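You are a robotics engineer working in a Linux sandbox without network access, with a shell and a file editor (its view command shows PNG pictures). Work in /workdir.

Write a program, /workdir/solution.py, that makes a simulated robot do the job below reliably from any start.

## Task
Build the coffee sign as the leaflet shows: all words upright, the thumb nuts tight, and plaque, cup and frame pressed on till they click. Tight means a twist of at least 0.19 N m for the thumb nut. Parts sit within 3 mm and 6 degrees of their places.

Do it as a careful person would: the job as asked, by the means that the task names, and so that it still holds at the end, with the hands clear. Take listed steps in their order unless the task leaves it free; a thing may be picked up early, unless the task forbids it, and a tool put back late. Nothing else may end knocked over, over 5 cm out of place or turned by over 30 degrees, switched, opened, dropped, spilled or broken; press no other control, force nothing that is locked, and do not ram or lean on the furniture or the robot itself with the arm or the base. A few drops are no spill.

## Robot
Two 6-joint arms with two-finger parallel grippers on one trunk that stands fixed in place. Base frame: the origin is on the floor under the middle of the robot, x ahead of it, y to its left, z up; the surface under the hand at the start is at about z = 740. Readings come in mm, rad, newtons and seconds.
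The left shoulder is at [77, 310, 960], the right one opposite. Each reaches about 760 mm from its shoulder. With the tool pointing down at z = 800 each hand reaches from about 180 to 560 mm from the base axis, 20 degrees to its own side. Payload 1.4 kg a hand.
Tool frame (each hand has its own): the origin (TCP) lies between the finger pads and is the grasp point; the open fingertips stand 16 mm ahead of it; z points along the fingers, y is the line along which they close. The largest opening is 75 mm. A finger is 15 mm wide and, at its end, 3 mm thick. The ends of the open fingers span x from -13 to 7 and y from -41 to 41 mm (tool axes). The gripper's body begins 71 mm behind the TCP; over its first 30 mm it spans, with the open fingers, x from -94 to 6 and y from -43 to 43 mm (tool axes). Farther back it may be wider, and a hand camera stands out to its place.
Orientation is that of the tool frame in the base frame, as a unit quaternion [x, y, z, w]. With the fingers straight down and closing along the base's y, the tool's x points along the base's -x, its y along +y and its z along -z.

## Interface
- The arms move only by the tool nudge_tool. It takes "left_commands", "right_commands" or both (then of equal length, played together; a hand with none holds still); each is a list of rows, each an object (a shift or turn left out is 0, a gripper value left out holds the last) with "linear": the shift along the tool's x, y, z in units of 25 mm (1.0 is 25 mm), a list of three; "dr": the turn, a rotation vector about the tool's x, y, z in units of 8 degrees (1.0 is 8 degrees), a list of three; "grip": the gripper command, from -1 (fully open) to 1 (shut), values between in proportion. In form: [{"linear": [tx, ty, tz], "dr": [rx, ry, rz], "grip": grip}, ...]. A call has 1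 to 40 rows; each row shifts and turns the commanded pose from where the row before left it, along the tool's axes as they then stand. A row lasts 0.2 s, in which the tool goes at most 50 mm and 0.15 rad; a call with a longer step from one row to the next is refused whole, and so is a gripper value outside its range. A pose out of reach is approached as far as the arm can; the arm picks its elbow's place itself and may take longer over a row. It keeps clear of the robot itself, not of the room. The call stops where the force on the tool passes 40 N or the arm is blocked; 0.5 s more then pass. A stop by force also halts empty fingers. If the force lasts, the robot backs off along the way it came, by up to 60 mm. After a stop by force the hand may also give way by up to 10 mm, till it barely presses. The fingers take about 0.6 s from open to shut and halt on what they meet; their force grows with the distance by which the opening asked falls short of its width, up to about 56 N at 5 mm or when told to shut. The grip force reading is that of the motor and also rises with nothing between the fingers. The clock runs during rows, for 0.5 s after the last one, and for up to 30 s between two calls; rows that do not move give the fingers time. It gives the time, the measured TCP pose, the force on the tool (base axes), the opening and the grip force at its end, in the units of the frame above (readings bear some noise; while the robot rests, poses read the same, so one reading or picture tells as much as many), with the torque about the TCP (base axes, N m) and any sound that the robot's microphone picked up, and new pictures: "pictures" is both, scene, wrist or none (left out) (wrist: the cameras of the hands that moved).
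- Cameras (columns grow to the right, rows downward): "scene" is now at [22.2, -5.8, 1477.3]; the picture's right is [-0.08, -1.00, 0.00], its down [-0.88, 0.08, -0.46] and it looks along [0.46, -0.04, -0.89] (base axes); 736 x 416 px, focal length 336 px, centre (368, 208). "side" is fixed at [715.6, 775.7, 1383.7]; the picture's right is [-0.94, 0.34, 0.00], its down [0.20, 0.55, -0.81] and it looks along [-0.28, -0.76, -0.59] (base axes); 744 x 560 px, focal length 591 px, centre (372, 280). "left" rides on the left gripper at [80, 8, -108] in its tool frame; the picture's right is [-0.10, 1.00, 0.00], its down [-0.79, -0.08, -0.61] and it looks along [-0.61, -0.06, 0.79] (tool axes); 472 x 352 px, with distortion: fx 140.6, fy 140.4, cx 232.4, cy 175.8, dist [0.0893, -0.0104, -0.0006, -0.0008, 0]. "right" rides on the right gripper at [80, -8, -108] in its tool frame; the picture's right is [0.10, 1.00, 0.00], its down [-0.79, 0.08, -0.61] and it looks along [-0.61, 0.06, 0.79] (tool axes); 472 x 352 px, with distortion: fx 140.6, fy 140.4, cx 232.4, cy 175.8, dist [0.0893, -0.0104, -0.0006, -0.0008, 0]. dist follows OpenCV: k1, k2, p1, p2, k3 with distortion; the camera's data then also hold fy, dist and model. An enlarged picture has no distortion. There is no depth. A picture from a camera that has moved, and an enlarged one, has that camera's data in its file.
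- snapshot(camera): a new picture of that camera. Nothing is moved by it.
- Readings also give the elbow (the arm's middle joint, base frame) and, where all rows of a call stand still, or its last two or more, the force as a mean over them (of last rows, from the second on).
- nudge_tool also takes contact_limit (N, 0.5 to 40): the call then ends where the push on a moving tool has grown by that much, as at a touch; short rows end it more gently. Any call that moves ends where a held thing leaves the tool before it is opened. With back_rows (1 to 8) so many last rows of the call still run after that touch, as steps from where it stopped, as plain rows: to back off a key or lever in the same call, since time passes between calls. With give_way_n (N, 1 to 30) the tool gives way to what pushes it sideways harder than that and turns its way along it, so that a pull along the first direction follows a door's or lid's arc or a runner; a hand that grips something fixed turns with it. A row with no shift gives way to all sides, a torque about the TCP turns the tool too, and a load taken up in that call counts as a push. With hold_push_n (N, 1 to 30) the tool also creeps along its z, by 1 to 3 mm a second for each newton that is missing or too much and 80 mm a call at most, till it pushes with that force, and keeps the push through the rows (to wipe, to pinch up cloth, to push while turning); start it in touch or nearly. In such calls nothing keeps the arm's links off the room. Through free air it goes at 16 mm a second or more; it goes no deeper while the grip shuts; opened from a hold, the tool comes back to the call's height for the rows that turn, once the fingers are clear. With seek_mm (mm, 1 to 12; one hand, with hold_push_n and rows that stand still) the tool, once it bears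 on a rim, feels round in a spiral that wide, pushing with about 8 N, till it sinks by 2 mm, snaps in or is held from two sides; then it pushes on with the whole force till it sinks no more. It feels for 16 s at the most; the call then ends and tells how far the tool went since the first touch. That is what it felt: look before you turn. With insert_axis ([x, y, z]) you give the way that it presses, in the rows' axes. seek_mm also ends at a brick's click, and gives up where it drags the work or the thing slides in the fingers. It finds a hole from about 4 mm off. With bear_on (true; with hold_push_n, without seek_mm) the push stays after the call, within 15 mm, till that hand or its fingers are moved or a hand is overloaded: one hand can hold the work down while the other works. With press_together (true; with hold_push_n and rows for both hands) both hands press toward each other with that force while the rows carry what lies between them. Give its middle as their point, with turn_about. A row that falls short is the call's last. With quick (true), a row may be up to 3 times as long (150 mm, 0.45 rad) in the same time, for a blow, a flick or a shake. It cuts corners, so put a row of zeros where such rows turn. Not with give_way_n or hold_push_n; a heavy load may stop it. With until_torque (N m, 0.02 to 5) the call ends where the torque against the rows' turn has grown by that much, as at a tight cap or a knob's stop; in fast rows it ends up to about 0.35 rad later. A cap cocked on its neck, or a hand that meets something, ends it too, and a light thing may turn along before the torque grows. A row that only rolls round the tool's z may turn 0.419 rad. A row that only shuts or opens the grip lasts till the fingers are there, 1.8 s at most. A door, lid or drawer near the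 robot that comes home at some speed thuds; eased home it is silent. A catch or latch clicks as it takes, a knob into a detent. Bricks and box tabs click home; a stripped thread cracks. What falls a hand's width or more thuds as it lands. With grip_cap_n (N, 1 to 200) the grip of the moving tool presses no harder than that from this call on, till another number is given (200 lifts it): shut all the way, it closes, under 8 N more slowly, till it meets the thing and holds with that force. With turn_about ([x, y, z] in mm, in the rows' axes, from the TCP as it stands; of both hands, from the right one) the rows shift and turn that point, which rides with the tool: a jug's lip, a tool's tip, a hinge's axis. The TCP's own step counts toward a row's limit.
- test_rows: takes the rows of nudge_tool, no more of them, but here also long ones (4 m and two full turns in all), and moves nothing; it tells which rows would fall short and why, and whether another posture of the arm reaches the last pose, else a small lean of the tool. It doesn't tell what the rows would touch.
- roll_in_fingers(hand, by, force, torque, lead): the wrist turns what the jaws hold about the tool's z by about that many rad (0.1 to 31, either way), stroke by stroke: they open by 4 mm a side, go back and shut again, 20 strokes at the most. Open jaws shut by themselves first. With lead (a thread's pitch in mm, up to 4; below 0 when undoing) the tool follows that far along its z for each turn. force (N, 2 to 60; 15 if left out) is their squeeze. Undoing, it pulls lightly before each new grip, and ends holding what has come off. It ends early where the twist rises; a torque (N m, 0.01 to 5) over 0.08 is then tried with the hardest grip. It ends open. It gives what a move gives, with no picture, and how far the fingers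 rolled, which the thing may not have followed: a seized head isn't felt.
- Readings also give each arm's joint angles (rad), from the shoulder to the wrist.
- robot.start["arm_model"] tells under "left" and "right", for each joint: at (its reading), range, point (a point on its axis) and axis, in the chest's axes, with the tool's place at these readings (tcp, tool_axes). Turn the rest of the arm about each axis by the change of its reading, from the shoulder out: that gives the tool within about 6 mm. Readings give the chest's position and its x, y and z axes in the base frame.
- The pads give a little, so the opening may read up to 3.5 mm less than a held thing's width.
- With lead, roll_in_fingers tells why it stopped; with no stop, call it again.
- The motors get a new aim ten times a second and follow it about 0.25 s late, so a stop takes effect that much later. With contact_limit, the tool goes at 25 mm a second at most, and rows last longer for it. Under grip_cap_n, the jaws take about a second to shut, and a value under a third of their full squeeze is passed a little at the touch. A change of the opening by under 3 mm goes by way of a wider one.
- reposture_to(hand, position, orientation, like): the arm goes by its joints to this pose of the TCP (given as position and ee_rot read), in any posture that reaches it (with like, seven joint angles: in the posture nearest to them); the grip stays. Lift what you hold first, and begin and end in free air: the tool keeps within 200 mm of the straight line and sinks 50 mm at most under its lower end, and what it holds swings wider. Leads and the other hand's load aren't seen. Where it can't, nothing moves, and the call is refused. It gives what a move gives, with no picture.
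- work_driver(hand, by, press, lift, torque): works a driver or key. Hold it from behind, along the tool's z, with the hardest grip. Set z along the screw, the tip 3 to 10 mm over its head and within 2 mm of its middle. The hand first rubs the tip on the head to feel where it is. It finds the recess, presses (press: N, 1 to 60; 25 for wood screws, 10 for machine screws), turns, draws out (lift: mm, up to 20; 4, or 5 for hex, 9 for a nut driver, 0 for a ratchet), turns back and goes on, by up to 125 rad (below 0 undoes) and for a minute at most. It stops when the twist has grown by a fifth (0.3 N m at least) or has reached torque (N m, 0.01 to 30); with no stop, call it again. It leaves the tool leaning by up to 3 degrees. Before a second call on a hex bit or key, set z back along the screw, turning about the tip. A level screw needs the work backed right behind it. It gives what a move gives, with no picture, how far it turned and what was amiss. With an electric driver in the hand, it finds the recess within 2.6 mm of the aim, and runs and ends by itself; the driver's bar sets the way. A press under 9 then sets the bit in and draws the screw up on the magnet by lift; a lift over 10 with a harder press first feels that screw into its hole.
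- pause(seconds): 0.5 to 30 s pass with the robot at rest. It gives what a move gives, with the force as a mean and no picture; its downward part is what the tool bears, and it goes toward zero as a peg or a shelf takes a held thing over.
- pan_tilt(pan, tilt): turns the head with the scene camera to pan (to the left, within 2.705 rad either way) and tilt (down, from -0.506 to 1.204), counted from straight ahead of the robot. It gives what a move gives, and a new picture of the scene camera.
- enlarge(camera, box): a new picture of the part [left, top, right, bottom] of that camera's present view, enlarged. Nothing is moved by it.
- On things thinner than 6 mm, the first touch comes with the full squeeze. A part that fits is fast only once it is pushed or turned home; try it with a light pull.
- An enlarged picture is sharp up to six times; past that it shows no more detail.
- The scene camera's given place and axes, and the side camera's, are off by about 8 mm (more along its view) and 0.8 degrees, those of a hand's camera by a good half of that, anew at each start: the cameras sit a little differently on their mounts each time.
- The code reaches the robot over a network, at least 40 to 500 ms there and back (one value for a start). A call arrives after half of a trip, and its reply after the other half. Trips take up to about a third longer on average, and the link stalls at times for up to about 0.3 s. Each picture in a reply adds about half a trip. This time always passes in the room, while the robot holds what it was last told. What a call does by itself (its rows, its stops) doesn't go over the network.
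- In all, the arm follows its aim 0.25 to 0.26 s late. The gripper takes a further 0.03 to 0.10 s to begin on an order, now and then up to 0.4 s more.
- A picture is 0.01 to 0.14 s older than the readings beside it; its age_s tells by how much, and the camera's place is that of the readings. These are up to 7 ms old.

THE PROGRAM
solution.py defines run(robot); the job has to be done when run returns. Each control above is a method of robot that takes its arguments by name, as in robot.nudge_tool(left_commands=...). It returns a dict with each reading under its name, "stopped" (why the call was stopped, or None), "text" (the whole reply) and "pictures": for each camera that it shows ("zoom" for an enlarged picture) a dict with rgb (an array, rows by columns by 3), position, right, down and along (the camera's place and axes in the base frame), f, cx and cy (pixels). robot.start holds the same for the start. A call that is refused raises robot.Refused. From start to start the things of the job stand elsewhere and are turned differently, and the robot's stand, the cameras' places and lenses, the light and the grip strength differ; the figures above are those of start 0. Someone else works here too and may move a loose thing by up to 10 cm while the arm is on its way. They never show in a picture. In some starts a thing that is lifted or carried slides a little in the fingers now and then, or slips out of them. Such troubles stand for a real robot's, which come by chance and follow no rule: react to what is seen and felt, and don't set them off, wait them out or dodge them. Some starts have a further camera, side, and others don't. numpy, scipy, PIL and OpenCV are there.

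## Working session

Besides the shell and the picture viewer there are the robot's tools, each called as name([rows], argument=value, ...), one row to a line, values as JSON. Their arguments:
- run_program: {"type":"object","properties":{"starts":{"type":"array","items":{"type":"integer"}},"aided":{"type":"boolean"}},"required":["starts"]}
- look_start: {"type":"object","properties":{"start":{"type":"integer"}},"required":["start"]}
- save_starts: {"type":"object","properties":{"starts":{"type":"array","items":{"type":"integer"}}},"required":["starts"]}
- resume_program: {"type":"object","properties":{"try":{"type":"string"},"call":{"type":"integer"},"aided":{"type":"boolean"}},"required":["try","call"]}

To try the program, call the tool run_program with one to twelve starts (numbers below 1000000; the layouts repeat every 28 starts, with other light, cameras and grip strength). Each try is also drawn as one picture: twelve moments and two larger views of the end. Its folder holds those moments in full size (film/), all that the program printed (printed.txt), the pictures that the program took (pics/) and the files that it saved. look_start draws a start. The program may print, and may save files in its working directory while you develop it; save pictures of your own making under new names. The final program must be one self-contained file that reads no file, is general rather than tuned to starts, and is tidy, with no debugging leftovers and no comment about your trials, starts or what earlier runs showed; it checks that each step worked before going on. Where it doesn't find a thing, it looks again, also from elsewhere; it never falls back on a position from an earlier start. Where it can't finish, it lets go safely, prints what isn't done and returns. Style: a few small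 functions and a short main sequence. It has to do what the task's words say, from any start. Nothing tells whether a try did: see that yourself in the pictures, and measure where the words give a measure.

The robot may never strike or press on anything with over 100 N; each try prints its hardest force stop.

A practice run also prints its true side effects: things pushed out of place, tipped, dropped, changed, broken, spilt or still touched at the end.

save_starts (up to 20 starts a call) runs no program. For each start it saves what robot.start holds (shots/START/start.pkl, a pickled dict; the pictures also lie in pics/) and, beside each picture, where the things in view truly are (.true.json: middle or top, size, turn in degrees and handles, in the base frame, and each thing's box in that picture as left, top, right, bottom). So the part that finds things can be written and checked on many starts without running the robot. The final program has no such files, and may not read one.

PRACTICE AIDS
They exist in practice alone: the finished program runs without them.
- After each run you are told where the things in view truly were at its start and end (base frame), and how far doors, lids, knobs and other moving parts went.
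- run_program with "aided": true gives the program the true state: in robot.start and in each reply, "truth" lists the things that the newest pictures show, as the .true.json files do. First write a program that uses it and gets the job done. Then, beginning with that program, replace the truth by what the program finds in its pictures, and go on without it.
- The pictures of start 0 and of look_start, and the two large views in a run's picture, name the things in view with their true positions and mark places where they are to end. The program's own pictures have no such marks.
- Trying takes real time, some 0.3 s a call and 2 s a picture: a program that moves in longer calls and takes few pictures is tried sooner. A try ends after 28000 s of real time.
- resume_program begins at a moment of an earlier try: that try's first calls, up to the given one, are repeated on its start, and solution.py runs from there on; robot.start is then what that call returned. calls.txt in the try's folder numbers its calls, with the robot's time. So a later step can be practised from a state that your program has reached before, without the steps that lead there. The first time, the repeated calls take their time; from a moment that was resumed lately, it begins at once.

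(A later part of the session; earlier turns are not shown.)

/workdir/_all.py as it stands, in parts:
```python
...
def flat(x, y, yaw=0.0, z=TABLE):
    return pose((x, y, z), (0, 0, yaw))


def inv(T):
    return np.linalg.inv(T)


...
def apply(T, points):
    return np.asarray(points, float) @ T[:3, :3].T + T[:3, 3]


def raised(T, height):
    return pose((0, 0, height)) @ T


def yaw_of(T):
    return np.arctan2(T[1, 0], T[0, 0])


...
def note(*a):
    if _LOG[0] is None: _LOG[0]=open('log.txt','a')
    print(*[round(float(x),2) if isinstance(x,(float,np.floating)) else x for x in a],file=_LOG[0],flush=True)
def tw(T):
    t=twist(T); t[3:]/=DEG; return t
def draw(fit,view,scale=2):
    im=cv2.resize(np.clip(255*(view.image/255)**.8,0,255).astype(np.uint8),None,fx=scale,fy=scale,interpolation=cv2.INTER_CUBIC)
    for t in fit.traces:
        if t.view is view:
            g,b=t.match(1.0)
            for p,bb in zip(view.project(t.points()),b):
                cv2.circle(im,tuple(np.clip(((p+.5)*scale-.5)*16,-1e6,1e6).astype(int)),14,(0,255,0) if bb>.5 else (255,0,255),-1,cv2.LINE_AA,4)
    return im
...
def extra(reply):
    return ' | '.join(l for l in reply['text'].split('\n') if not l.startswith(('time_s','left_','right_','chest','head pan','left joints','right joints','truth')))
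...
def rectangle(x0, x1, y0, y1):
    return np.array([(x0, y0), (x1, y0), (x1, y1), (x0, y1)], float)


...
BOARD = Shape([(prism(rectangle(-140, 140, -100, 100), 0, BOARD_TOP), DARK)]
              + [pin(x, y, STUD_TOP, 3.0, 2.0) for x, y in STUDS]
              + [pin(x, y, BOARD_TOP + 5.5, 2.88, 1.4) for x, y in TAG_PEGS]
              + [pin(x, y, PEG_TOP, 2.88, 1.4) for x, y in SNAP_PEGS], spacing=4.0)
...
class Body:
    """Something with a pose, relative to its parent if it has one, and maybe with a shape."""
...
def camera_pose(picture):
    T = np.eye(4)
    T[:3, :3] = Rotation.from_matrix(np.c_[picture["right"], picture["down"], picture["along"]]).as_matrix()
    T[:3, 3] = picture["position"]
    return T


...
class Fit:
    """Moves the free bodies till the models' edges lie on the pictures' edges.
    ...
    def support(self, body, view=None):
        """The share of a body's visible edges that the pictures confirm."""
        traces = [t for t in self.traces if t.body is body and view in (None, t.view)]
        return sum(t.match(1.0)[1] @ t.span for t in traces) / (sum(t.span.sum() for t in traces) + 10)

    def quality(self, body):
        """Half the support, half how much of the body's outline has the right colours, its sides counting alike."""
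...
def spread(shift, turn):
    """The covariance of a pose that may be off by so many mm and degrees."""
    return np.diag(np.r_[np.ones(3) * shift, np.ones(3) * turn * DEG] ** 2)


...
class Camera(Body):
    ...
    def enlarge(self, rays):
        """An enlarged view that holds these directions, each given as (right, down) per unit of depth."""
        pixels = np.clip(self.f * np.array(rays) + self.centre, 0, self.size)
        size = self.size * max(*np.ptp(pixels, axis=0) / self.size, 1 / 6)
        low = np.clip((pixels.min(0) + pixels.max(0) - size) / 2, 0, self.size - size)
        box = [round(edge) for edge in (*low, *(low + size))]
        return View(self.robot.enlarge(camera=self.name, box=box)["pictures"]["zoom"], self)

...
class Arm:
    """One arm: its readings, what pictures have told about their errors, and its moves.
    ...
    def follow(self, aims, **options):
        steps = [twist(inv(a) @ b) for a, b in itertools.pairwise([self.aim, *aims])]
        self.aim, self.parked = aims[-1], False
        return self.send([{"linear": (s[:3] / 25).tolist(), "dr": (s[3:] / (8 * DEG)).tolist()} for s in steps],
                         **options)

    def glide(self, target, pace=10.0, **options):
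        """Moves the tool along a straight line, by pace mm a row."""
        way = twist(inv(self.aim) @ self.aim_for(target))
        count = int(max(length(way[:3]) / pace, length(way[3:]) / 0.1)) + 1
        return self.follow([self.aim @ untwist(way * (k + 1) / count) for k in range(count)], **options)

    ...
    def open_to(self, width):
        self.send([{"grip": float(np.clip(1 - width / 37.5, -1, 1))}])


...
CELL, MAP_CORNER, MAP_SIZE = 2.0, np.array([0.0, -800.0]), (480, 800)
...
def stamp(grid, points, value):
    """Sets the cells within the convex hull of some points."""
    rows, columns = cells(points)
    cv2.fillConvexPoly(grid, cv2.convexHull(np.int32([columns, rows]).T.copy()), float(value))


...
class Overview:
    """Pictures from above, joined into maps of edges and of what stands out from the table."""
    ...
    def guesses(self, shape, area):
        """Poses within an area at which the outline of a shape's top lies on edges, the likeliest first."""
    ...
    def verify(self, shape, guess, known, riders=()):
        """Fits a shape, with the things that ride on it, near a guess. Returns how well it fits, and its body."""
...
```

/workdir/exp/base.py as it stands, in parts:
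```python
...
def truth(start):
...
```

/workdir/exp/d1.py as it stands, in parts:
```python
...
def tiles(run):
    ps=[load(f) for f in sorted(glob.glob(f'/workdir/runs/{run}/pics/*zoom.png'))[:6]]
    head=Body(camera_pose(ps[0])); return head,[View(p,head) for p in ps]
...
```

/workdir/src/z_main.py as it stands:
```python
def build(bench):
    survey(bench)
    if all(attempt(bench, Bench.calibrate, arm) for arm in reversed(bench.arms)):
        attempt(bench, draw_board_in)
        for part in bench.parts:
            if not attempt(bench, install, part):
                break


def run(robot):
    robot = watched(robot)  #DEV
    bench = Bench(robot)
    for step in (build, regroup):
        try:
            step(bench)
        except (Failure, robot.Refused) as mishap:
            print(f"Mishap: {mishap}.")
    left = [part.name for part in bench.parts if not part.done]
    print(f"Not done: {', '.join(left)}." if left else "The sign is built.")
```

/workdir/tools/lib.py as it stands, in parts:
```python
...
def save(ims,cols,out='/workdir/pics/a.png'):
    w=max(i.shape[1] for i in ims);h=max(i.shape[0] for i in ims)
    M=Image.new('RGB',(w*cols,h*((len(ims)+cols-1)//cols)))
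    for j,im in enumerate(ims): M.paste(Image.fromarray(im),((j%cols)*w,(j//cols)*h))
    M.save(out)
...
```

```bash
cd /workdir && cat tools/dev.py tools/build.py tools/lg tools/lib.py tools/mock.py exp/d1.py exp/d2.py exp/t9.py; ls exp; ls runs | tail -30
```

```text
# ---- dev helpers
import pickle,time,os
np.set_printoptions(precision=2,suppress=True,linewidth=200,legacy='1.25')
_LOG=[None,0,time.time()]
def note(*a):
    if _LOG[0] is None: _LOG[0]=open('log.txt','a')
    print(*[round(float(x),2) if isinstance(x,(float,np.floating)) else x for x in a],file=_LOG[0],flush=True)
def tw(T):
    t=twist(T); t[3:]/=DEG; return t
def draw(fit,view,scale=2):
    im=cv2.resize(np.clip(255*(view.image/255)**.8,0,255).astype(np.uint8),None,fx=scale,fy=scale,interpolation=cv2.INTER_CUBIC)
    for t in fit.traces:
        if t.view is view:
            g,b=t.match(1.0)
            for p,bb in zip(view.project(t.points()),b):
                cv2.circle(im,tuple(np.clip(((p+.5)*scale-.5)*16,-1e6,1e6).astype(int)),14,(0,255,0) if bb>.5 else (255,0,255),-1,cv2.LINE_AA,4)
    return im
def shot(fit,views,tag):
    os.makedirs('dbg',exist_ok=True); _LOG[1]+=1
    for k,v in enumerate(views): cv2.imwrite(f'dbg/{_LOG[1]:03d}{"abcdefghijklmnop"[k]}.jpg',draw(fit,v)[...,::-1])
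    if tag=='look':
        bodies=list({id(t.body):t.body for t in fit.traces}.values()); names={id(v):k for k,v in globals().items() if isinstance(v,Shape)}
        pickle.dump(dict(views=[(np.float16(v.image),v.f,v.centre,v.camera.name,v.camera.pose,v.camera.local) for v in views],things=[(b.name,names[id(b.shape)],b.pose,b.parent.name if b.parent else None) for b in bodies]),open(f'dbg/{_LOG[1]:03d}.pkl','wb'))
    return f'#{_LOG[1]}'
def extra(reply):
    return ' | '.join(l for l in reply['text'].split('\n') if not l.startswith(('time_s','left_','right_','chest','head pan','left joints','right joints','truth')))
# ---- end dev


def SHAPE_NAMES(): return {v:k for k,v in globals().items() if isinstance(v,Shape)}
class Proxy:
    real=None; n=0
    def __getattr__(s,k):
        if k.startswith('__'): raise AttributeError(k)
        f=getattr(Proxy.real,k)
        if k in('start','Refused'): return f
        def g(**kw):
            r=f(**kw); Proxy.n+=1; r.pop('truth',0); return r
        return g
class Pk(pickle.Pickler):
    def persistent_id(s,o):
        if isinstance(o,(Shape,type)):
            for k,v in NAMED().items():
                if v is o: return k
class Up(pickle.Unpickler):
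    def persistent_load(s,k): return NAMED()[k]
def NAMED(): return {**{k:v for k,v in globals().items() if isinstance(v,Shape) or (isinstance(v,type) and v.__module__==Shape.__module__)},**{f'F{s}{k}':FINGERS[s][k] for s in FINGERS for k in (0,1)}}
def checkpoint(bench,tag=''):
    for a in bench.arms: a.reply={k:v for k,v in a.reply.items() if k!='pictures'}
    with open(f'state{Proxy.n}.pkl','wb') as f: Pk(f).dump(bench)
    note('== checkpoint',Proxy.n,tag,round(time.time()-_LOG[2]),'s')
def restore(robot,run,n):
    Proxy.real=robot; Proxy.n=n
    return Up(open(f'/workdir/runs/{run}/state{n}.pkl','rb')).load()
def watched(robot):
    Proxy.real=robot; return Proxy()
def mark(bench):
    if Proxy.real: checkpoint(bench)
import glob,sys
# usage: build.py [--final] [main files]
args=[a for a in sys.argv[1:] if a!='--final']; final='--final' in sys.argv
files=sorted(glob.glob('/workdir/src/[a-y]_*.py'))
if not final: files.insert(1,'/workdir/tools/dev.py')
src=''.join(open(f).read() for f in files+(args or ['/workdir/src/z_main.py']))
if final: src=''.join(l for l in src.splitlines(True) if '#DEV' not in l)
compile(src,'solution.py','exec'); open('/workdir/solution.py','w').write(src); print(len(src.splitlines()),'lines')
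#!/bin/bash
# usage: lg run [grep -v patterns]
r=$1; shift; a=(-e checkpoint); for p in "$@"; do a+=(-e "$p"); done
grep -v "${a[@]}" /workdir/runs/$r/log.txt | sed -e 's/  */ /g' -e 's/\[ /[/g' | cut -c1-700
import glob,json,pickle,sys,os
_f=sorted(glob.glob('/workdir/src/[a-y]_*.py')); _f.insert(1,'/workdir/tools/dev.py'); src=''.join(open(f).read() for f in _f)
exec(compile(src,'/workdir/_all.py','exec')); open('/workdir/_all.py','w').write(src)
_LOG[0]=sys.stdout
from PIL import Image
np.set_printoptions(precision=2,suppress=True,linewidth=200)
def load(path):
    j=json.load(open(path[:-4]+'.json')); j['rgb']=np.array(Image.open(path).convert('RGB')); return j
def save(ims,cols,out='/workdir/pics/a.png'):
    w=max(i.shape[1] for i in ims);h=max(i.shape[0] for i in ims)
    M=Image.new('RGB',(w*cols,h*((len(ims)+cols-1)//cols)))
    for j,im in enumerate(ims): M.paste(Image.fromarray(im),((j%cols)*w,(j//cols)*h))
    M.save(out)
def tw(T):
    t=twist(T); t[3:]/=DEG; return t
SH={'sign board':BOARD,'letter tag':TAG,'long frame rail':LONG_RAIL,'short frame rail':SHORT_RAIL,'word plaque':PLAQUE,'cup ornament':CUP,'thumb nut':NUT}
def truth(start):
    th={}
    for f in glob.glob(f'/workdir/shots/{start%28}/pics/*.true.json'):
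        for t in json.load(open(f))['things']: th[(t['name'],tuple(t['centre']))]=t
    out=[]
    for (n,c),t in sorted(th.items()):
        if n in SH:
            T=flat(c[0],c[1],(t['yaw']+(90 if n.startswith('short') else 0))*DEG)
            if n.startswith('cup'): T=T@pose((-3.8,2,0))
            out.append(Body(T,SH[n],name=n))
    return out
class Fake:
    Refused=KeyError
    def __init__(s,st):
        s.start=pickle.load(open(f'/workdir/shots/{st%28}/start.pkl','rb')); s.r={k:v for k,v in s.start.items() if k!='pictures'}; s.n=0; s.rows=0; s.worst=9; s.turn={}
        s.T={h:pose(s.r[h+'_position'],Rotation.from_quat(s.r[h+'_ee_rot']).as_rotvec()) for h in('left','right')}; s.g={'left':None,'right':None}
    def near(s,h,m=4):
        tip=apply(s.T[h],(1,0,11)); return [t for t in s.bench.things if any((f@np.r_[apply(inv(t.pose),tip),1]).max()<m for f in t.shape.faces)]
    def nudge_tool(s,**kw):
        s.n+=1; s.r=dict(s.r,stopped=None,text='')
        for h,side in(('left',1),('right',-1)):
            arm=s.bench.arms[side<0]; T0=s.T[h]; g=s.g[h] or (s.near(h,14)[-1] if 'hold_push_n' in kw and h+'_commands' in kw else None)
            for row in kw.get(h+'_commands',[]):
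                s.rows+=1; l=np.array(row.get('linear',[0,0,0]))*25; r=np.array(row.get('dr',[0,0,0]))*8*DEG; assert length(l)<50 and length(r)<.15,(l,r)
                s.T[h]=s.T[h]@pose(l,r); s.worst=min(s.worst,leeway(joints_for(side,s.T[h])))
                if 'grip' in row:
                    w=(1-row['grip'])*37.5; s.g[h]=None
                    if w==0 and s.near(h): s.g[h]=t=s.near(h)[-1]; w=GRIPS[t.shape].width if t.shape in GRIPS else 5
                    s.r[h+'_opening']=w
            s.r[h+'_position']=s.T[h][:3,3]; s.r[h+'_ee_rot']=Rotation.from_matrix(s.T[h][:3,:3]).as_quat(); s.r[h+'_ft_force']=[0,0,0]; s.r[h+'_ft_torque']=[0,0,0]
            if arm.held:
                z=(s.T[h]@arm.held.local)[2,3]-TABLE; d=(31 if arm.held.shape is NUT else 14)-z
                if d>0 and footprints([s.bench.board])[cells(s.T[h][:,3])]: s.r[h+'_ft_force']=[0,0,d*2]; s.r['text']='heard: snap'*(arm.held.shape not in(TAG,NUT)); s.r[h+'_position']=s.T[h][:3,3]+(0,0,d)
            elif g and g.parent is None: g.local=pose((*(s.T[h]-T0)[:2,3],0))@g.local
            elif g and g.shape is NUT:
                s.turn[g]=s.turn.get(g,0)+(1-yaw_of(s.T[h]@inv(T0)))%6.2832-1; g.local=g.local.copy(); g.local[2,3]=31-s.turn[g]/6.28; s.r[h+'_ft_torque']=[0,0,.5*(s.turn[g]>38)]
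                if s.turn[g]>38 and 'until_torque' in kw: s.r['stopped']='torque'; s.T[h]=T0; s.r[h+'_position']=T0[:3,3]; s.r[h+'_ee_rot']=Rotation.from_matrix(T0[:3,:3]).as_quat()
        return s.r
class FakeFit:
    def support(s,b): return 1
    quality=support
def mock_bench(st):
    r=Fake(st); b=r.bench=Bench(r); tr=truth(st); np.random.default_rng(st).shuffle(tr)
    for p in [b.board,*b.parts]:
        t=[t for t in tr if t.shape is p.shape][0]; tr.remove(t); p.local=t.local; b.things.append(p)
    g=np.zeros(MAP_SIZE,np.uint8); stamp(g,np.vstack([apply(t.pose,t.shape.corners) for t in b.things]),1); b.tabletop=grown(g,10)>0
    b.looks=0
    def look(*a,**k): b.looks+=1; return FakeFit()
    b.look=look
    return b
exec(open('/workdir/tools/lib.py').read())
def tiles(run):
    ps=[load(f) for f in sorted(glob.glob(f'/workdir/runs/{run}/pics/*zoom.png'))[:6]]
    head=Body(camera_pose(ps[0])); return head,[View(p,head) for p in ps]
def mosaic(views,z):
    pts=np.dstack([*(np.indices(MAP_SIZE)*CELL+MAP_CORNER[:,None,None]),np.full(MAP_SIZE,z)])
    im=np.zeros((*MAP_SIZE,3),np.float32)
    for v in views:
        px=v.project(pts); m=v.contains(px,1); im[m]=sample(cv2.GaussianBlur(v.image,(0,0),1),px)[m]
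    return im
if __name__=='__main__':
    out=[]
    for s in (0,1,5,10):
        head,views=tiles(f'005_start{s}'); im=mosaic(views,TABLE+12)[70:420,50:750][::-1,::-1]
        w=warmth(im); out+=[np.uint8(im),cv2.applyColorMap(np.uint8(np.clip((w+.4)*180,0,255)),cv2.COLORMAP_TURBO)[...,::-1].copy()]
    save(out,2,'/tmp/m.png')
__name__='x'; exec(open('/workdir/exp/d1.py').read())
NAMES={BOARD:'board',TAG:'tag',LONG_RAIL:'long',SHORT_RAIL:'short',PLAQUE:'plaque',NUT:'nut',CUP:'cup'}
for run in sys.argv[1:]:
    s=int(run.split('start')[1]); head,views=tiles(run); t0=time.time(); ov=Overview(views); tr=truth(s); known=[]; area=np.zeros(MAP_SIZE,bool); area[80:420,70:730]=1
    out=[]
    for shape,n in ((BOARD,1),(TAG,3),(LONG_RAIL,2),(PLAQUE,1),(SHORT_RAIL,2),(CUP,1),(NUT,3)):
        got=ov.find(shape,n,area,known); new=[Body(T,shape) for T in got]
        d=lambda b:min(length((t.pose-b.pose)[:2,3]) for t in tr if t.shape is shape)
        sup=[f'{x:.2f}' + ('' if d(b)<40 else '!!') for x,b in ov.log if any(np.allclose(b.pose,T) for T in got)]
        wrong=[x for x,b in ov.log if d(b)>40 and not footprints(known)[cells(apply(b.pose,.6*shape.points))].any()]
        out.append(f"{NAMES[shape]} {' '.join(sup)}{'' if len(got)==n else ' MISSING'} ({max(wrong,default=0):.2f})"); known+=new
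        if shape is BOARD: Fit(views,known,{head:spread(8,.8),known[0]:sliding(30,3)},reach=12); ov=Overview(views)
    print(s,' | '.join(out),round(time.time()-t0,1))
exec(open('/workdir/tools/lib.py').read()); exec(open('/workdir/tools/mock.py').read()); exec(open('/workdir/src/z_main.py').read())
import io,re; Bench.calibrate=lambda b,a:0
def survey(b):
    for a in b.arms: b.park(a)
for s in map(int,sys.argv[1:]):
    _LOG[0]=io.StringIO(); t0=time.time(); b=mock_bench(s); build(b); L=_LOG[0].getvalue(); open(f'/tmp/mock{s}.txt','w').write(L)
    print(s,'done',sum(p.done for p in b.parts),'calls',b.robot.n,'looks',b.looks,'worst',round(b.robot.worst,2),'puts',re.findall(r'^put (\w+ ?\w*)',L,re.M),'drag',L.count(' drag '),'lean',min(map(float,re.findall(r'^reach.* (\S+)$',L,re.M))),re.findall(r'^tighten \w+ nut (\w)\w+ (\d+).0 (\S+)',L,re.M),round(time.time()-t0),flush=True)
base.py
cal.pkl
d1.py
d2.py
d3.py
fk.py
geo0.py
m1.py
m10.py
m2.py
m3.py
m4.py
m5.py
m6.py
m7.py
m8.py
m9.py
t1.py
t2.py
t3.py
t4.py
t5.py
t6.py
t7.py
t8.py
t9.py
005_start1
005_start10
005_start12
005_start20
005_start5
006_start0
006_start10
007_start0
008_start0
009_start0
010_start0
011_start0
012_start26
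012_start28
012_start8
013_start10
013_start8
014_start10
014_start8
015_start8
016_start8
017_start8
018_start10
019_start8
020_start8
021_start8
022_start10
022_start29
022_start32
022_start48
```

```bash
cd /workdir && cat > exp/d4.py <<'EOF'
__name__='x'; exec(open('/workdir/exp/d1.py').read())
for run in sys.argv[1:]:
    s=int(run.split('start')[1]); head,views=tiles(run); t0=time.time(); ov=Overview(views); tr=truth(s)
    area = np.zeros(MAP_SIZE, np.uint8); stamp(area, rectangle(160, 840, -660, 660), 1); area=area>0
    B=[t for t in tr if t.shape is BOARD][0]
    print(run,'true',tw(B.pose)[[0,1,5]])
    for g in ov.guesses(BOARD,area)[:4]:
        r=[ov.verify(BOARD,g@flat(0,0,q*np.pi,0),[]) for q in (0,1)]
        print('  guess',tw(g)[[0,1,5]],[(round(q,2),tw(b.pose)[[0,1,5]]) for q,b in r])
EOF
OMP_NUM_THREADS=1 python3 exp/d4.py 022_start10 022_start29 022_start32 022_start48 005_start1 005_start10; head -8 runs/022_start10/log.txt; ls runs/022_start10/pics | head -20
```

```text
022_start10 true [557.  72. -93.]
  guess [554.    56.    87.39] [(0.14, array([563.94,  57.26,  87.2 ])), (0.23, array([563.94,  57.28, -92.77]))]
  guess [ 502.   -544.     89.52] [(0.06, array([ 512.78, -559.96,   90.04])), (0.05, array([ 511.84, -558.93,  -89.95]))]
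  guess [394.   364.    91.65] [(0.08, array([394.93, 365.71,  88.95])), (0.07, array([394.67, 365.57, -91.06]))]
  guess [554.    22.    88.45] [(0.03, array([558.89,  20.54,  87.69])), (0.02, array([559.65,  20.7 , -92.44]))]
022_start29 true [ 479. -144.   97.]
  guess [ 470.   -132.     96.98] [(0.34, array([ 466.24, -131.9 ,   96.98])), (0.18, array([ 466.41, -131.74,  -83.1 ]))]
  guess [ 474.   -154.     96.98] [(0.03, array([ 469.88, -149.88,   96.55])), (0.15, array([ 474.42, -153.67,  -83.15]))]
  guess [ 474.   -170.     95.91] [(0.01, array([ 484.35, -174.68,   95.62])), (0.01, array([ 484.35, -174.67,  -84.39]))]
  guess [428.   -96.     5.33] [(0.11, array([431.17, -96.12,   6.74])), (0.11, array([ 429.8 ,  -96.29, -173.19]))]
022_start32 true [488.   8. -91.]
  guess [484.    14.    88.45] [(0.12, array([477.86,  12.74,  89.03])), (0.23, array([477.76,  12.79, -90.93]))]
  guess [484.   -16.    88.45] [(0.21, array([481.99, -18.44,  89.1 ])), (0.23, array([481.92, -18.4 , -90.91]))]
  guess [ 628. -542.    0.] [(0.05, array([ 624.67, -544.8 ,   -0.27])), (0.04, array([ 624.62, -544.73,  179.73]))]
  guess [ 382.   -582.     88.45] [(0.17, array([ 386.47, -585.56,   86.7 ])), (0.2, array([ 388.4 , -586.24,  -91.45]))]
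022_start48 true [ 514. -141.  -83.]
  guess [ 532.   -128.     98.04] [(0.63, array([ 530.72, -127.56,   97.38])), (0.83, array([ 530.79, -127.65,  -82.63]))]
  guess [ 538.   -166.     96.98] [(0.01, array([ 529.31, -165.74,   97.46])), (0.02, array([ 528.42, -165.83,  -82.58]))]
  guess [526.   -88.    98.04] [(0.24, array([525.11, -85.89,  97.58])), (0.24, array([525.57, -85.65, -82.63]))]
  guess [564.   -80.     7.46] [(0.2, array([565.77, -82.46,   7.39])), (0.17, array([ 567.08,  -82.35, -172.56]))]
005_start1 true [ 479. -144.   97.]
  guess [ 466.   -162.     96.98] [(0.73, array([ 466.57, -162.29,   96.38])), (0.4, array([ 466.98, -162.31,  -83.69]))]
  guess [ 468.   -184.     96.98] [(0.1, array([ 465.35, -177.44,   96.38])), (0.02, array([ 472.04, -182.44,  -83.46]))]
  guess [ 468.   -196.     96.98] [(0.03, array([ 476.97, -201.38,   96.15])), (0.03, array([ 476.27, -200.95,  -83.67]))]
  guess [ 460.   -108.     96.98] [(0.23, array([ 457.98, -106.76,   96.62])), (0.23, array([ 459.43, -108.04,  -82.99]))]
005_start10 true [557.  72. -93.]
  guess [554.    56.    87.39] [(0.14, array([564.27,  57.34,  87.3 ])), (0.23, array([564.23,  57.31, -92.68]))]
  guess [ 502.   -544.     89.52] [(0.05, array([ 513.05, -560.33,   90.07])), (0.05, array([ 512.09, -559.44,  -89.94]))]
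  guess [394.   364.    91.65] [(0.06, array([392.98, 364.32,  89.35])), (0.06, array([393.1 , 364.4 , -90.64]))]
  guess [554.    22.    88.45] [(0.02, array([559.37,  20.05,  87.7 ])), (0.02, array([559.99,  20.3 , -92.44]))]
  find BOARD 1 []
  find BOARD 1 []
  find BOARD 1 []
MISHAP the board was not found
== checkpoint 23  25 s
  find BOARD 1 []
  find BOARD 1 []
  find BOARD 1 []
000_left.json
000_left.png
000_right.json
000_right.png
000_scene.json
000_scene.png
000_side.json
000_side.png
004_scene.json
004_scene.png
005_zoom.json
005_zoom.png
006_zoom.json
006_zoom.png
007_zoom.json
007_zoom.png
008_zoom.json
008_zoom.png
009_zoom.json
009_zoom.png
```

```bash
cd /workdir && cat > exp/d5.py <<'EOF'
__name__='x'; exec(open('/workdir/exp/d1.py').read())
ims=[]
for run in sys.argv[1:]:
    s=int(run.split('start')[1]); head,views=tiles(run); t0=time.time(); ov=Overview(views); tr=truth(s)
    area = np.zeros(MAP_SIZE, np.uint8); stamp(area, rectangle(160, 840, -660, 660), 1); area=area>0
    B=[t for t in tr if t.shape is BOARD][0]
    g=ov.guesses(BOARD,area)[0]
    if np.cos(yaw_of(g)-yaw_of(B.pose))<0: g=g@flat(0,0,np.pi,0)
    body=Body(g,BOARD)
    fit=Fit(views,[body],{body:spread((6,6,10),(1,1,8))},[],reach=10)
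    print(run,tw(inv(g)@body.pose),fit.support(body),fit.quality(body))
    v=max(views,key=lambda v:sum(t.span.sum() for t in fit.traces if t.view is v))
    ims.append(draw(fit,v,1))
save(ims,2,'/tmp/m.png')
EOF
OMP_NUM_THREADS=1 python3 exp/d5.py 022_start10 022_start29 022_start32 022_start48
```

```text
022_start10 [ -1.73   9.87 -13.6   -0.49  -0.58  -0.16] 0.8660717927131282 0.8449084438602374
022_start29 [ 0.56  3.72  7.83  0.37 -0.76  0.  ] 0.8999975183219093 0.9011012527111979
022_start32 [ 1.38 -6.2   9.61 -0.43  0.67  0.62] 0.8286745140483893 0.8038011127834672
022_start48 [-0.52 -1.15  1.18  0.41 -0.34 -0.67] 0.892425697379877 0.8770442319795833
```

View /tmp/m.png

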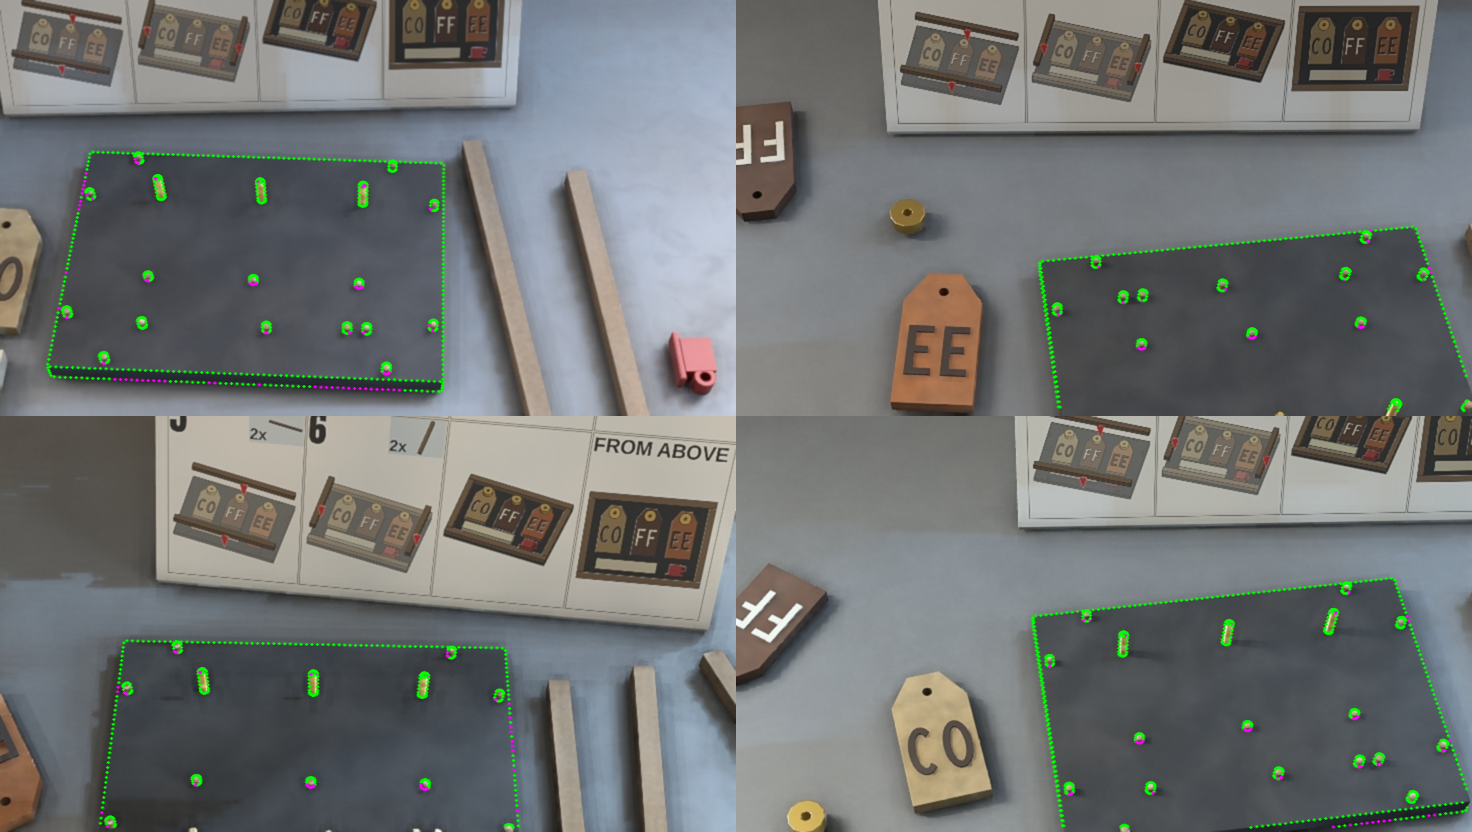

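```bash
cd /workdir && grep -n "fetch upper rail" runs/022_start48/log.txt; tools/lg 022_start48 find head | sed -n '/fetch cup/,$p' | cut -c1-200 | head -130
```

```text
444:fetch upper rail 0.0 5.91 9.19
fetch cup 0.0 3.0 3.36
reach cup right [486.15 -379.29 8.65] [1. -2.] 0.0
 look right #117 [0.64 -1.2 -0.31 0.03 0. 0.17] cup:0.82
 gripped 25.6 [0.9 0.5 1.2]
 look right #118 [-1.94 -0.54 -0.03 -0.06 -0.07 0.28] board:0.90 cup:0.83
 in hand [1.36 0.1 -0.05 -0.3 0.71 0.09]
 look right #119 [1.75 0.02 -0.21 -0.03 0.03 -0.36] board:0.87 cup:0.87
 in hand [1.51 0.09 -0.13 -0.38 0.19 0. ]
 miss [-1.98 -0.08 0.37 -0.05 -0.4 0.34]
 look right #120 [-0.27 -0.27 -0.06 0.07 0.01 0.04] board:0.88 cup:0.88
 in hand [1.53 0.08 -0.14 -0.38 0.15 0.02]
 miss [0.09 -0.12 -0.44 -0.18 -0.01 -0.22]
 heard: snap
 pushed 17.0 0.9 [-4.1 -0.4 15.5] True [-0.72 0.01 -11.91]
 look right #121 [-0.23 0.47 -0.49 -0.16 -0.01 0.02] board:0.88 cup:0.86
 in hand [1.64 0.02 -0.32 -0.48 0.18 -0.05]
 depth [0.01 -0.2 0.38 -0.07 0.18 -0.17] 0.46
 look right #122 [-1.16 -0.3 1.28 0.07 0.09 0.11] board:0.82
fetch plaque 0.0 0.69 0.92
reach plaque right [385.1 -383.24 179.65] [-3.27 0. ] 12.0
 look right #123 [-1.11 0.48 -0.11 0.03 -0.25 -0.06] plaque:0.97
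 gripped 23.4 [2.4 -0.8 1.1]
 look right #124 [-0.53 -0.87 0.45 0.39 -0.38 0.06] board:0.82 plaque:0.96
 in hand [0. 0.15 0.71 -0.08 -0.22 0.33]
 look right #125 [-0.22 -0.04 -0.03 -0.03 -0.16 -0.07] board:0.85 plaque:0.97
 in hand [0.06 0.11 0.39 -0.08 -0.32 0.39]
 miss [-0.35 -0.08 -0.2 -0.23 0.32 0.22]
 heard: snap
 pushed 20.4 1.1 [-4.7 0.5 12. ] True [0.18 -0.51 -12.77]
 look right #126 [-0.23 0.14 -0.67 -0.08 0.03 -0. ] board:0.82 plaque:0.97
 in hand [0.09 0.13 0.23 -0.07 -0.18 0.43]
 depth [0.05 -0.06 0.4 0.03 -0.2 0.06] 0.64
 look right #127 [-0.08 -0. 1.46 0.03 0.08 0.02] board:0.73
fetch upper rail 0.0 5.91 9.19
reach upper rail right [496.12 -331.53 4.49] [31. 0.] 0.0
 look right #128 [0.04 -1.04 0.14 0.06 0.11 0.14] upper rail:0.98
 gripped 14.2 [0.1 0.7 2.2]
 look right #129 [-0.81 -0.21 0.27 0.1 -0.2 0.01] board:0.90 upper rail:0.96
 in hand [0.92 0.03 0.2 -0.42 0.21 0.22]
 look right #130 [0.32 -0.07 0.19 -0.02 0.16 0.02] board:0.87 upper rail:0.96
 in hand [0.95 0.09 0.66 -0.45 0.14 0.26]
 miss [-0.77 0.43 -0.77 0.04 0.04 -0.05]
 look right #131 [-0.18 -0.23 0.11 0.16 -0.03 -0.05] board:0.89 upper rail:0.95
 in hand [0.96 0.13 1.49 -0.38 0.09 0.29]
 miss [0.09 0.02 -0.79 -0.12 -0.13 0.14]
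 heard: snap
 pushed 20.4 -1.9 [-3.7 -0.1 8.8] True [-0.52 0.08 -13.08]
 look right #132 [0.11 -0. -0.81 -0.18 0.12 0.03] board:0.87 upper rail:0.91
 in hand [1.11 0.08 0.61 -0.1 0.04 0.32]
 depth [-0.35 -0.27 -0.01 -0.45 0.04 0.12] 0.15
 look right #133 [-0.49 -0.07 1.33 -0.05 -0.06 -0.02] board:0.88
fetch lower rail 3.16 7.04 12.56
reach lower rail right [472.9 -527.95 -0.18] [-32.82 0. ] -20.0
 look right #134 [0.16 1.09 -0.14 0.01 0.06 0.13] lower rail:0.97
 gripped 14.0 [-1.5 1. 1.2]
 look right #135 [0.04 0.95 0.72 0.24 -0.01 0.07] board:0.88 lower rail:0.95
 in hand [0.61 0.04 -0.89 -0.57 0.15 0.61]
 look right #136 [-0.42 0.23 -0.65 -0.02 0.19 -0.03] board:0.80 lower rail:0.98
 in hand [0.88 0.06 -0.18 -0.64 0.06 0.62]
 miss [0.12 0.47 -0.13 0.3 0.11 0.45]
 look right #137 [0.15 -0.03 -0.19 -0.02 -0.05 -0.06] board:0.80 lower rail:0.98
 in hand [0.57 -0.03 -0.52 -0.63 -0.04 0.63]
 miss [0.11 -0.25 0.55 -0.02 -0.1 -0.09]
 heard: snap
 pushed 17.0 0.4 [-4.9 -3.4 17. ] True [-0.63 0.34 -13.06]
 look right #138 [0.09 -0.2 -0.77 0.07 -0.08 0.15] board:0.79 lower rail:0.98
 in hand [0.53 0.02 -0.51 -0.28 0.09 0.39]
 depth [-0.04 -0.18 -0.43 -0.24 -0.15 -0.02] -0.02
 look right #139 [0.5 0.12 0.89 -0.15 0.04 0.07] 
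fetch left rail 0.08 0.98 1.14
reach left rail right [485.71 -494.15 179.52] [0.93 -0. ] -10.0
 look right #140 [-0.03 -0.53 -1.37 0.1 0.08 -0.03] left rail:0.93
 gripped 14.2 [2.2 -0.6 3. ]
 poor #141 [0.88, 0.58]
 look right #142 [0.74 -0.16 -0.53 -0.11 0.15 -0.04] left rail:0.91
 in hand [1.33 0.39 -0.41 -0.51 0.12 0.25]
 poor #143 [0.85, 0.59]
 look right #144 [-0.12 0.22 0.18 0.03 -0.1 -0.03] left rail:0.92
 in hand [1.15 0.32 -0.62 -0.4 0.81 0.39]
 miss [0.28 -0.92 2.18 0.1 -0.61 -0.01]
 poor #145 [0.95, 0.6]
 look right #146 [0.1 -0.06 -0.11 0.06 0.04 0.07] left rail:0.95
 in hand [0.77 0.32 -0.86 -0.41 2.49 0.37]
 miss [0.25 0.35 0.56 0.07 -1.53 -0.08]
 poor #147 [0.94, 0.6]
 look right #148 [-0.11 0.07 -0.13 -0.05 -0.03 -0.05] left rail:0.95
 in hand [-0.15 -0.12 -0.41 -0.35 1.17 0.04]
 miss [0.39 0.54 0.91 -0.54 -1.28 0.39]
 poor #149 [0.94, 0.65]
 look right #150 [0.16 -0.16 0.53 0.02 0.01 0.04] left rail:0.96
 in hand [0.32 -0.18 -0.54 -0.34 -0.54 0.02]
 miss [-0.05 1.92 -0.91 0.07 1.91 -0.03]
 poor #151 [0.95, 0.63]
 look right #152 [0.25 0.26 -0.05 -0.02 0.01 -0.05] left rail:0.95
 in hand [-0.26 -0.02 -0.47 -0.35 1.67 -0.02]
 miss [0.16 -0.62 -0.25 -0.21 -2.04 0.33]
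 heard: snap
 pushed 27.2 1.7 [-4.1 -3.1 20.6] True [-0.49 -0.25 -14.4 ]
 heard: pop
 poor #153 [0.95, 0.65]
 look right #154 [-0.67 -0.08 -0.78 0.04 -0.06 0.04] left rail:0.95
 in hand [0.56 -0.08 -0.17 -0.25 -0.97 -0.04]
 depth [0. -0.52 0.17 -0.42 -1.13 0.37] 1.88
 heard: pop
 poor #155 [0.0]
 look right #156 [0.54 -0.06 1.77 -0.04 0.08 0.03] 
MISHAP the board is not where it should be
fetch right rail 0.0 0.0 0.0
reach right rail right [443.24 -426.99 175.88] [-1. 0.] 0.0
 look right #158 [1.84 2.25 -0.54 -0.01 0.07 -0.31] right rail:0.94
 gripped 14.4 [-3.4 1.7 0.8]
 look right #159 [3.22 1.92 -0.46 -0.08 -0.05 -0.04] board:0.62 right rail:0.90
 in hand [0.16 0.13 -0.5 -0.02 -0.19 0.3 ]
 poor #160 [0.84, 0.38]
 look right #161 [0.19 0.51 0.21 -0.04 -0.09 0.01] board:0.43 right rail:0.94
MISHAP the board is not where it should be
put right rail [320. 32. -90.]
 look right #163 [-1.09 2.2 0.21 -0.18 0.1 0.13] right rail:0.88
 in hand [0.43 0.21 -0.42 -0.3 1.41 0.24]
 pushed 9.0 0.8 [0.4 2.1 3.6] False [-0.43 -0.44 -6.15]
fetch right rail 0.0 0.0 0.0
reach right rail right [319. 32.18 89.94] [1. 0.] 0.0
 look right #165 [-1.05 2.16 -0.24 -0.14 0.06 0.09] right rail:0.94
 gripped 14.1 [1.2 1.6 1.6]
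 look right #166 [3.12 0.48 -0.54 0.05 0.03 0.03] board:0.78 right rail:0.91
 in hand [-0.1 0.21 -0.85 -0.2 -0.57 0.15]
 poor #167 [0.86, 0.48]
 look right #168 [0.44 1.21 0.47 -0.16 -0.06 -0.06] board:0.52 right rail:0.94
 in hand [-0.01 0.15 -1.07 -0.15 0.03 0.19]
 miss [-0.24 1.93 -0.29 0.07 0.63 -0.02]
```

```bash
cd /workdir && tools/lg 022_start48 find head "in hand" poor | sed -n '/#168/,$p' | cut -c1-160 | head -50; ls runs/022_start48 | head -40; cat runs/022_start48/printed.txt; grep -n -i "pop" runs/022_start48/calls.txt | cut -c1-400; grep -l pop runs/*/log.txt
```

```text
 look right #168 [0.44 1.21 0.47 -0.16 -0.06 -0.06] board:0.52 right rail:0.94
 miss [-0.24 1.93 -0.29 0.07 0.63 -0.02]
 look right #170 [0.25 -0.28 -0.01 0.02 -0.01 -0.04] right rail:0.93
MISHAP the board is not where it should be
put right rail [496. -416. 67.5]
 look right #172 [0.21 1.23 -1.01 -0.19 -0.14 -0.23] right rail:0.84
 pushed 9.0 0.8 [0.5 0.3 4.1] False [-1.07 -0.36 -6.8 ]
fetch right rail 0.0 0.0 0.0
reach right rail right [495.14 -415.98 67.01] [1. 0.] 0.0
 look right #174 [0.49 0.62 -0.5 -0.03 0. -0.09] right rail:0.97
 gripped 14.1 [1.5 -0.9 1.7]
 look right #175 [1.36 -1.44 -0.2 -0.02 -0. 0.11] board:0.88 right rail:0.90
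 look right #177 [-0.02 0.9 0.13 -0.19 -0.18 -0.13] board:0.55 right rail:0.94
 miss [-0.28 1.6 -0.73 0.08 0.59 0.29]
 look right #179 [0.35 0.27 -0.06 0.15 0.13 -0.01] board:0.61 right rail:0.93
 miss [0.04 0.52 0.21 0.12 0.04 0.19]
 heard: snap
 pushed 20.4 -0.5 [-1.5 0.3 12.5] True [0.23 0.31 -13.05]
 look right #181 [-0.27 -0.37 -0.06 -0. 0.01 0.02] right rail:0.92
 depth [0.45 0.04 -0.92 -0.11 0.26 0.17] -0.53
 look right #183 [-0.01 -0.24 0.93 0.03 0.09 0. ] 
MISHAP the board is not where it should be
calls.txt
dbg
film
film.png
log.txt
pics
printed.txt
solution.py
state1049.pkl
state109.pkl
state1115.pkl
state1132.pkl
state167.pkl
state21.pkl
state225.pkl
state34.pkl
state439.pkl
state599.pkl
state610.pkl
state71.pkl
state759.pkl
state794.pkl
state821.pkl
state853.pkl
state883.pkl
state951.pkl
state968.pkl
state988.pkl
Mishap: the EE nut slipped out of the fingers.
Mishap: the board is not where it should be.
Mishap: the board is not where it should be.
Mishap: the board is not where it should be.
Mishap: the board is not where it should be.
The sign is built.
runs/022_start48/log.txt
```

```bash
cd /workdir && grep -c "heard" runs/*/log.txt | grep -v ":0"; grep -h "heard" runs/*/log.txt | sed 's/.*heard/heard/' | cut -c1-60 | sort | uniq -c; sed -n '925,952p' runs/022_start48/calls.txt | cut -c1-220
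```

```text
runs/012_start26/log.txt:5
runs/022_start48/log.txt:8
      2 heard: pop
     11 heard: snap
925 1878.1 s nudge_tool
926 1881.0 s nudge_tool
927 1883.8 s nudge_tool
928 1886.6 s nudge_tool
929 1886.7 s enlarge
930 1886.9 s enlarge
931 1890.9 s nudge_tool
932 1893.7 s nudge_tool
933 1896.5 s nudge_tool
934 1899.3 s nudge_tool
935 1902.1 s nudge_tool
936 1902.2 s enlarge
937 1902.3 s enlarge
938 1904.8 s nudge_tool
939 1906.0 s nudge_tool
940 1907.2 s nudge_tool
941 1908.4 s nudge_tool
942 1909.6 s nudge_tool
943 1910.8 s nudge_tool
944 1912.0 s nudge_tool
945 1913.2 s nudge_tool
946 1914.3 s nudge_tool
947 1914.4 s enlarge
948 1914.5 s enlarge
949 1917.6 s nudge_tool
950 1919.0 s nudge_tool
951 1919.1 s enlarge
952 1920.5 s nudge_tool
```

```bash
cd /workdir && cat > exp/m11.py <<'EOF'
def run(robot):
    arm=Arm(robot,'right')
    def show(tag): note(tag,tw(arm.read)[:3],tw(arm.read@inv(R0))[3:],arm.force,arm.torque,float(arm.opening),extra(arm.reply))
    def pics():
        for c in ('side','scene'):
            if c in cams:
                p=cams[c]; T=camera_pose(p); q=apply(inv(T),arm.read[:3,3]-(0,0,10)); u=p['f']*q[:2]/q[2]+(p['cx'],p['cy']); h=np.array(p['rgb'].shape[1::-1])/ (9 if c=='side' else 8)
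                robot.enlarge(camera=c,box=[int(x) for x in (*(u-h),*(u+h))])
        robot.snapshot(camera='right')
    cams={}
    for c in ('side','scene'):
        try: cams[c]=robot.snapshot(camera=c)['pictures'][c]
        except robot.Refused: pass
    R0=arm.read; start=arm.aim; show('start'); pics()
    for a,b in itertools.pairwise(np.linspace(0,34,11)[:9]):
        arm.follow([raised(start,-s) for s in np.linspace(a,b,4)[1:]]); show(round(b,1))
    pics()
    for b in np.arange(25,13,-2.0):
        arm.follow([raised(start,-b)]); show(b)
    pics()
    arm.open_to(24); show('open'); arm.glide(raised(arm.tool.pose,40)); show('up'); pics()
EOF
python3 tools/build.py exp/m11.py
```

```text
1498 lines
```

resume_program(try="022_start48", call=937)

```text
start 48: the program crashed; ended at 1902 s after 0 calls; force stops 0; side effects: cs short1 is still touched; picture: runs/023_start48/film.png
truly, at the start (base frame, mm): sign board middle [514.0, -141.0, 758.0], turned -83.0 degrees; letter tag middle [494.0, 79.0, 745.0], turned -77.0 degrees; letter tag middle [595.0, 220.0, 745.0], turned 59.0 degrees; letter tag middle [316.0, 159.0, 745.0], turned -173.0 degrees; long frame rail middle [483.0, -345.0, 747.0], turned -176.0 degrees; short frame rail middle [433.0, -443.0, 747.0], turned -95.0 degrees; long frame rail middle [457.0, -541.0, 747.0], turned -1.0 degrees; short frame rail middle [470.0, -508.0, 747.0], turned -91.0 degrees; word plaque middle [312.0, -214.0, 747.0], turned 114.0 degrees; cup ornament middle [475.0, -394.0, 747.0], turned 8.0 degrees; thumb nut middle [392.0, 97.0, 747.0], turned -58.0 degrees; thumb nut middle [357.0, 39.0, 747.0], turned 139.0 degrees; thumb nut middle [427.0, 166.0, 747.0], turned -93.0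 degrees; partition wall middle [381.0, -643.0, 783.0], turned -90.0 degrees; end wall middle [436.0, -643.0, 787.0], turned -90.0 degrees; notched wall middle [491.0, -700.0, 787.0], turned -90.0 degrees
truly, at the end (base frame, mm): sign board middle [475.0, -136.0, 758.0], turned -88.0 degrees; letter tag middle [492.0, -58.0, 759.0], turned -88.0 degrees; letter tag middle [494.0, -135.0, 759.0], turned -88.0 degrees; letter tag middle [497.0, -213.0, 759.0], turned -88.0 degrees; long frame rail middle [568.0, -132.0, 761.0], turned 92.0 degrees; short frame rail middle [433.0, -443.0, 747.0], turned -95.0 degrees; long frame rail middle [383.0, -139.0, 761.0], turned 92.0 degrees; short frame rail middle [470.0, -3.0, 772.0], turned -88.0 degrees; word plaque middle [412.0, -106.0, 761.0], turned -88.0 degrees; cup ornament middle [416.0, -219.0, 761.0], turned -89.0 degrees; thumb nut middle [535.0, -212.0, 772.0], turned -110.0 degrees; thumb nut middle [532.0, -134.0, 772.0], turned 6.0 degrees; thumb nut middle [529.0, -56.0, 772.0], turned -57.0 degrees; leaflet middle [791.0, -188.0, 873.0], turned -90.0 degrees
Traceback (most recent call last):
  File "solution.py", line 1479, in run
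    arm=Arm(robot,'right')
  File "solution.py", line 625, in __init__
    picture = robot.start["pictures"][hand]
              ~~~~~~~~~~~~~~~~~~~~~~~^^^^^^
KeyError: 'right'
```

```bash
cd /workdir && sed -i "s/    arm=Arm(robot,'right')/    bench=restore(robot,'022_start48',883); arm=bench.arms[1]; arm.take(robot.pause(seconds=.5)); arm.aim=arm.read/" exp/m11.py && python3 tools/build.py exp/m11.py
```

```text
1498 lines
```

resume_program(try="022_start48", call=937)

```text
start 48: the program ran to its end; ended at 1923 s after 31 calls; force stops 0; side effects: none; picture: runs/024_start48/film.png
truly, at the start (base frame, mm): sign board middle [514.0, -141.0, 758.0], turned -83.0 degrees; letter tag middle [494.0, 79.0, 745.0], turned -77.0 degrees; letter tag middle [595.0, 220.0, 745.0], turned 59.0 degrees; letter tag middle [316.0, 159.0, 745.0], turned -173.0 degrees; long frame rail middle [483.0, -345.0, 747.0], turned -176.0 degrees; short frame rail middle [433.0, -443.0, 747.0], turned -95.0 degrees; long frame rail middle [457.0, -541.0, 747.0], turned -1.0 degrees; short frame rail middle [470.0, -508.0, 747.0], turned -91.0 degrees; word plaque middle [312.0, -214.0, 747.0], turned 114.0 degrees; cup ornament middle [475.0, -394.0, 747.0], turned 8.0 degrees; thumb nut middle [392.0, 97.0, 747.0], turned -58.0 degrees; thumb nut middle [357.0, 39.0, 747.0], turned 139.0 degrees; thumb nut middle [427.0, 166.0, 747.0], turned -93.0 degrees; partition wall middle [381.0, -643.0, 783.0], turned -90.0 degrees; end wall middle [436.0, -643.0, 787.0], turned -90.0 degrees; notched wall middle [491.0, -700.0, 787.0], turned -90.0 degrees
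truly, at the end (base frame, mm): sign board middle [475.0, -136.0, 758.0], turned -88.0 degrees; letter tag middle [492.0, -58.0, 759.0], turned -88.0 degrees; letter tag middle [494.0, -135.0, 759.0], turned -88.0 degrees; letter tag middle [497.0, -213.0, 759.0], turned -88.0 degrees; long frame rail middle [568.0, -132.0, 761.0], turned 92.0 degrees; short frame rail middle [433.0, -443.0, 747.0], turned -95.0 degrees; long frame rail middle [383.0, -139.0, 761.0], turned 92.0 degrees; short frame rail middle [471.0, -3.0, 762.0], turned -88.0 degrees; word plaque middle [412.0, -106.0, 761.0], turned -88.0 degrees; cup ornament middle [416.0, -219.0, 761.0], turned -89.0 degrees; thumb nut middle [535.0, -212.0, 772.0], turned -110.0 degrees; thumb nut middle [532.0, -134.0, 772.0], turned 6.0 degrees; thumb nut middle [529.0, -56.0, 772.0], turned -57.0 degrees; leaflet middle [791.0, -188.0, 873.0], turned -90.0 degrees
```

```bash
cd /workdir && tools/lg 024_start48 | cut -c1-220; ls runs/024_start48/pics/*.png
```

```text
start [472.4 -1. 783.7] [-0. 0. 0.] [-0.6 0. 2.3] [-0.02 0.15 0.01] 14.3 
3.4 [472.1 -0.6 782.4] [0.12 0.11 0.01] [-3.7 -2.7 4.4] [0.01 0.25 0. ] 14.4 
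6.8 [471.9 -0.5 780.7] [0.22 0.11 0.14] [1.7 1.9 2.5] [-0.08 -0.01 0.01] 14.4 
10.2 [472.6 -0.7 776.5] [0.11 -0. 0.01] [-3.1 -1.7 4.9] [0.01 -0.28 -0.03] 14.4 
13.6 [472.7 -0.8 773.6] [0.11 -0. 0.01] [-3.5 -2.2 4.6] [0.03 -0.23 0. ] 14.1 
17.0 [472.4 -0.9 772.3] [0.12 0.11 0.01] [1.4 3.1 10.1] [-0.02 -0.02 0.01] 14.1 
20.4 [472.1 -0.6 771.7] [0. 0.11 0. ] [-4. -2.3 12.5] [-0.02 -0.06 0.01] 14.1 
23.8 [471.8 -0.8 770.8] [0. 0.23 0. ] [0.8 -0.2 18.7] [-0.09 0.04 -0.06] 14.1 
 heard: snap
27.2 [472. -1.1 770. ] [-0.09 0.35 -0.12] [-5.7 -2.7 20.3] [-0.06 -0.16 -0.08] 14.1 heard: snap
25.0 [472.1 -1.2 770.4] [-0.1 0.23 -0.12] [-3.1 -1.7 18.2] [-0.07 -0.19 -0.01] 14.1 
23.0 [472.1 -1. 771. ] [-0.11 0.34 -0.01] [-0.7 0.1 17.8] [-0.04 -0.07 -0.05] 14.1 
21.0 [472.3 -1.1 771.4] [-0.1 0.23 -0.12] [-2.1 -1.7 14. ] [-0.03 -0.12 -0.01] 14.1 
19.0 [472.3 -0.5 772.2] [-0.11 0.34 -0.01] [1.6 0. 12.7] [0.01 -0.14 0. ] 14.1 
17.0 [472.3 -0.6 772.3] [-0.11 0.34 -0.01] [-1.2 -0.3 11.3] [-0.05 -0.01 0.01] 14.1 
15.0 [472.3 -0.3 772.7] [0. 0.23 0. ] [-4.5 -3.3 8. ] [0.01 0.02 0.01] 14.1 
open [473. -0.3 772.8] [-0.21 -0.11 -0.25] [0.3 -0.2 5.8] [-0.11 0.05 0.02] 23.8 
up [473.9 0.1 809.4] [-0.31 0.01 -0.38] [3.5 3.1 -0.4] [0. -0.04 0.01] 23.8 
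runs/024_start48/pics/1003_zoom.png
runs/024_start48/pics/1005_side.png
runs/024_start48/pics/1006_scene.png
runs/024_start48/pics/1007_zoom.png
runs/024_start48/pics/1008_zoom.png
runs/024_start48/pics/1009_right.png
runs/024_start48/pics/1018_zoom.png
runs/024_start48/pics/1019_zoom.png
runs/024_start48/pics/1020_right.png
runs/024_start48/pics/1027_zoom.png
runs/024_start48/pics/1028_zoom.png
runs/024_start48/pics/1029_right.png
runs/024_start48/pics/1032_zoom.png
runs/024_start48/pics/1033_zoom.png
runs/024_start48/pics/1034_right.png
```

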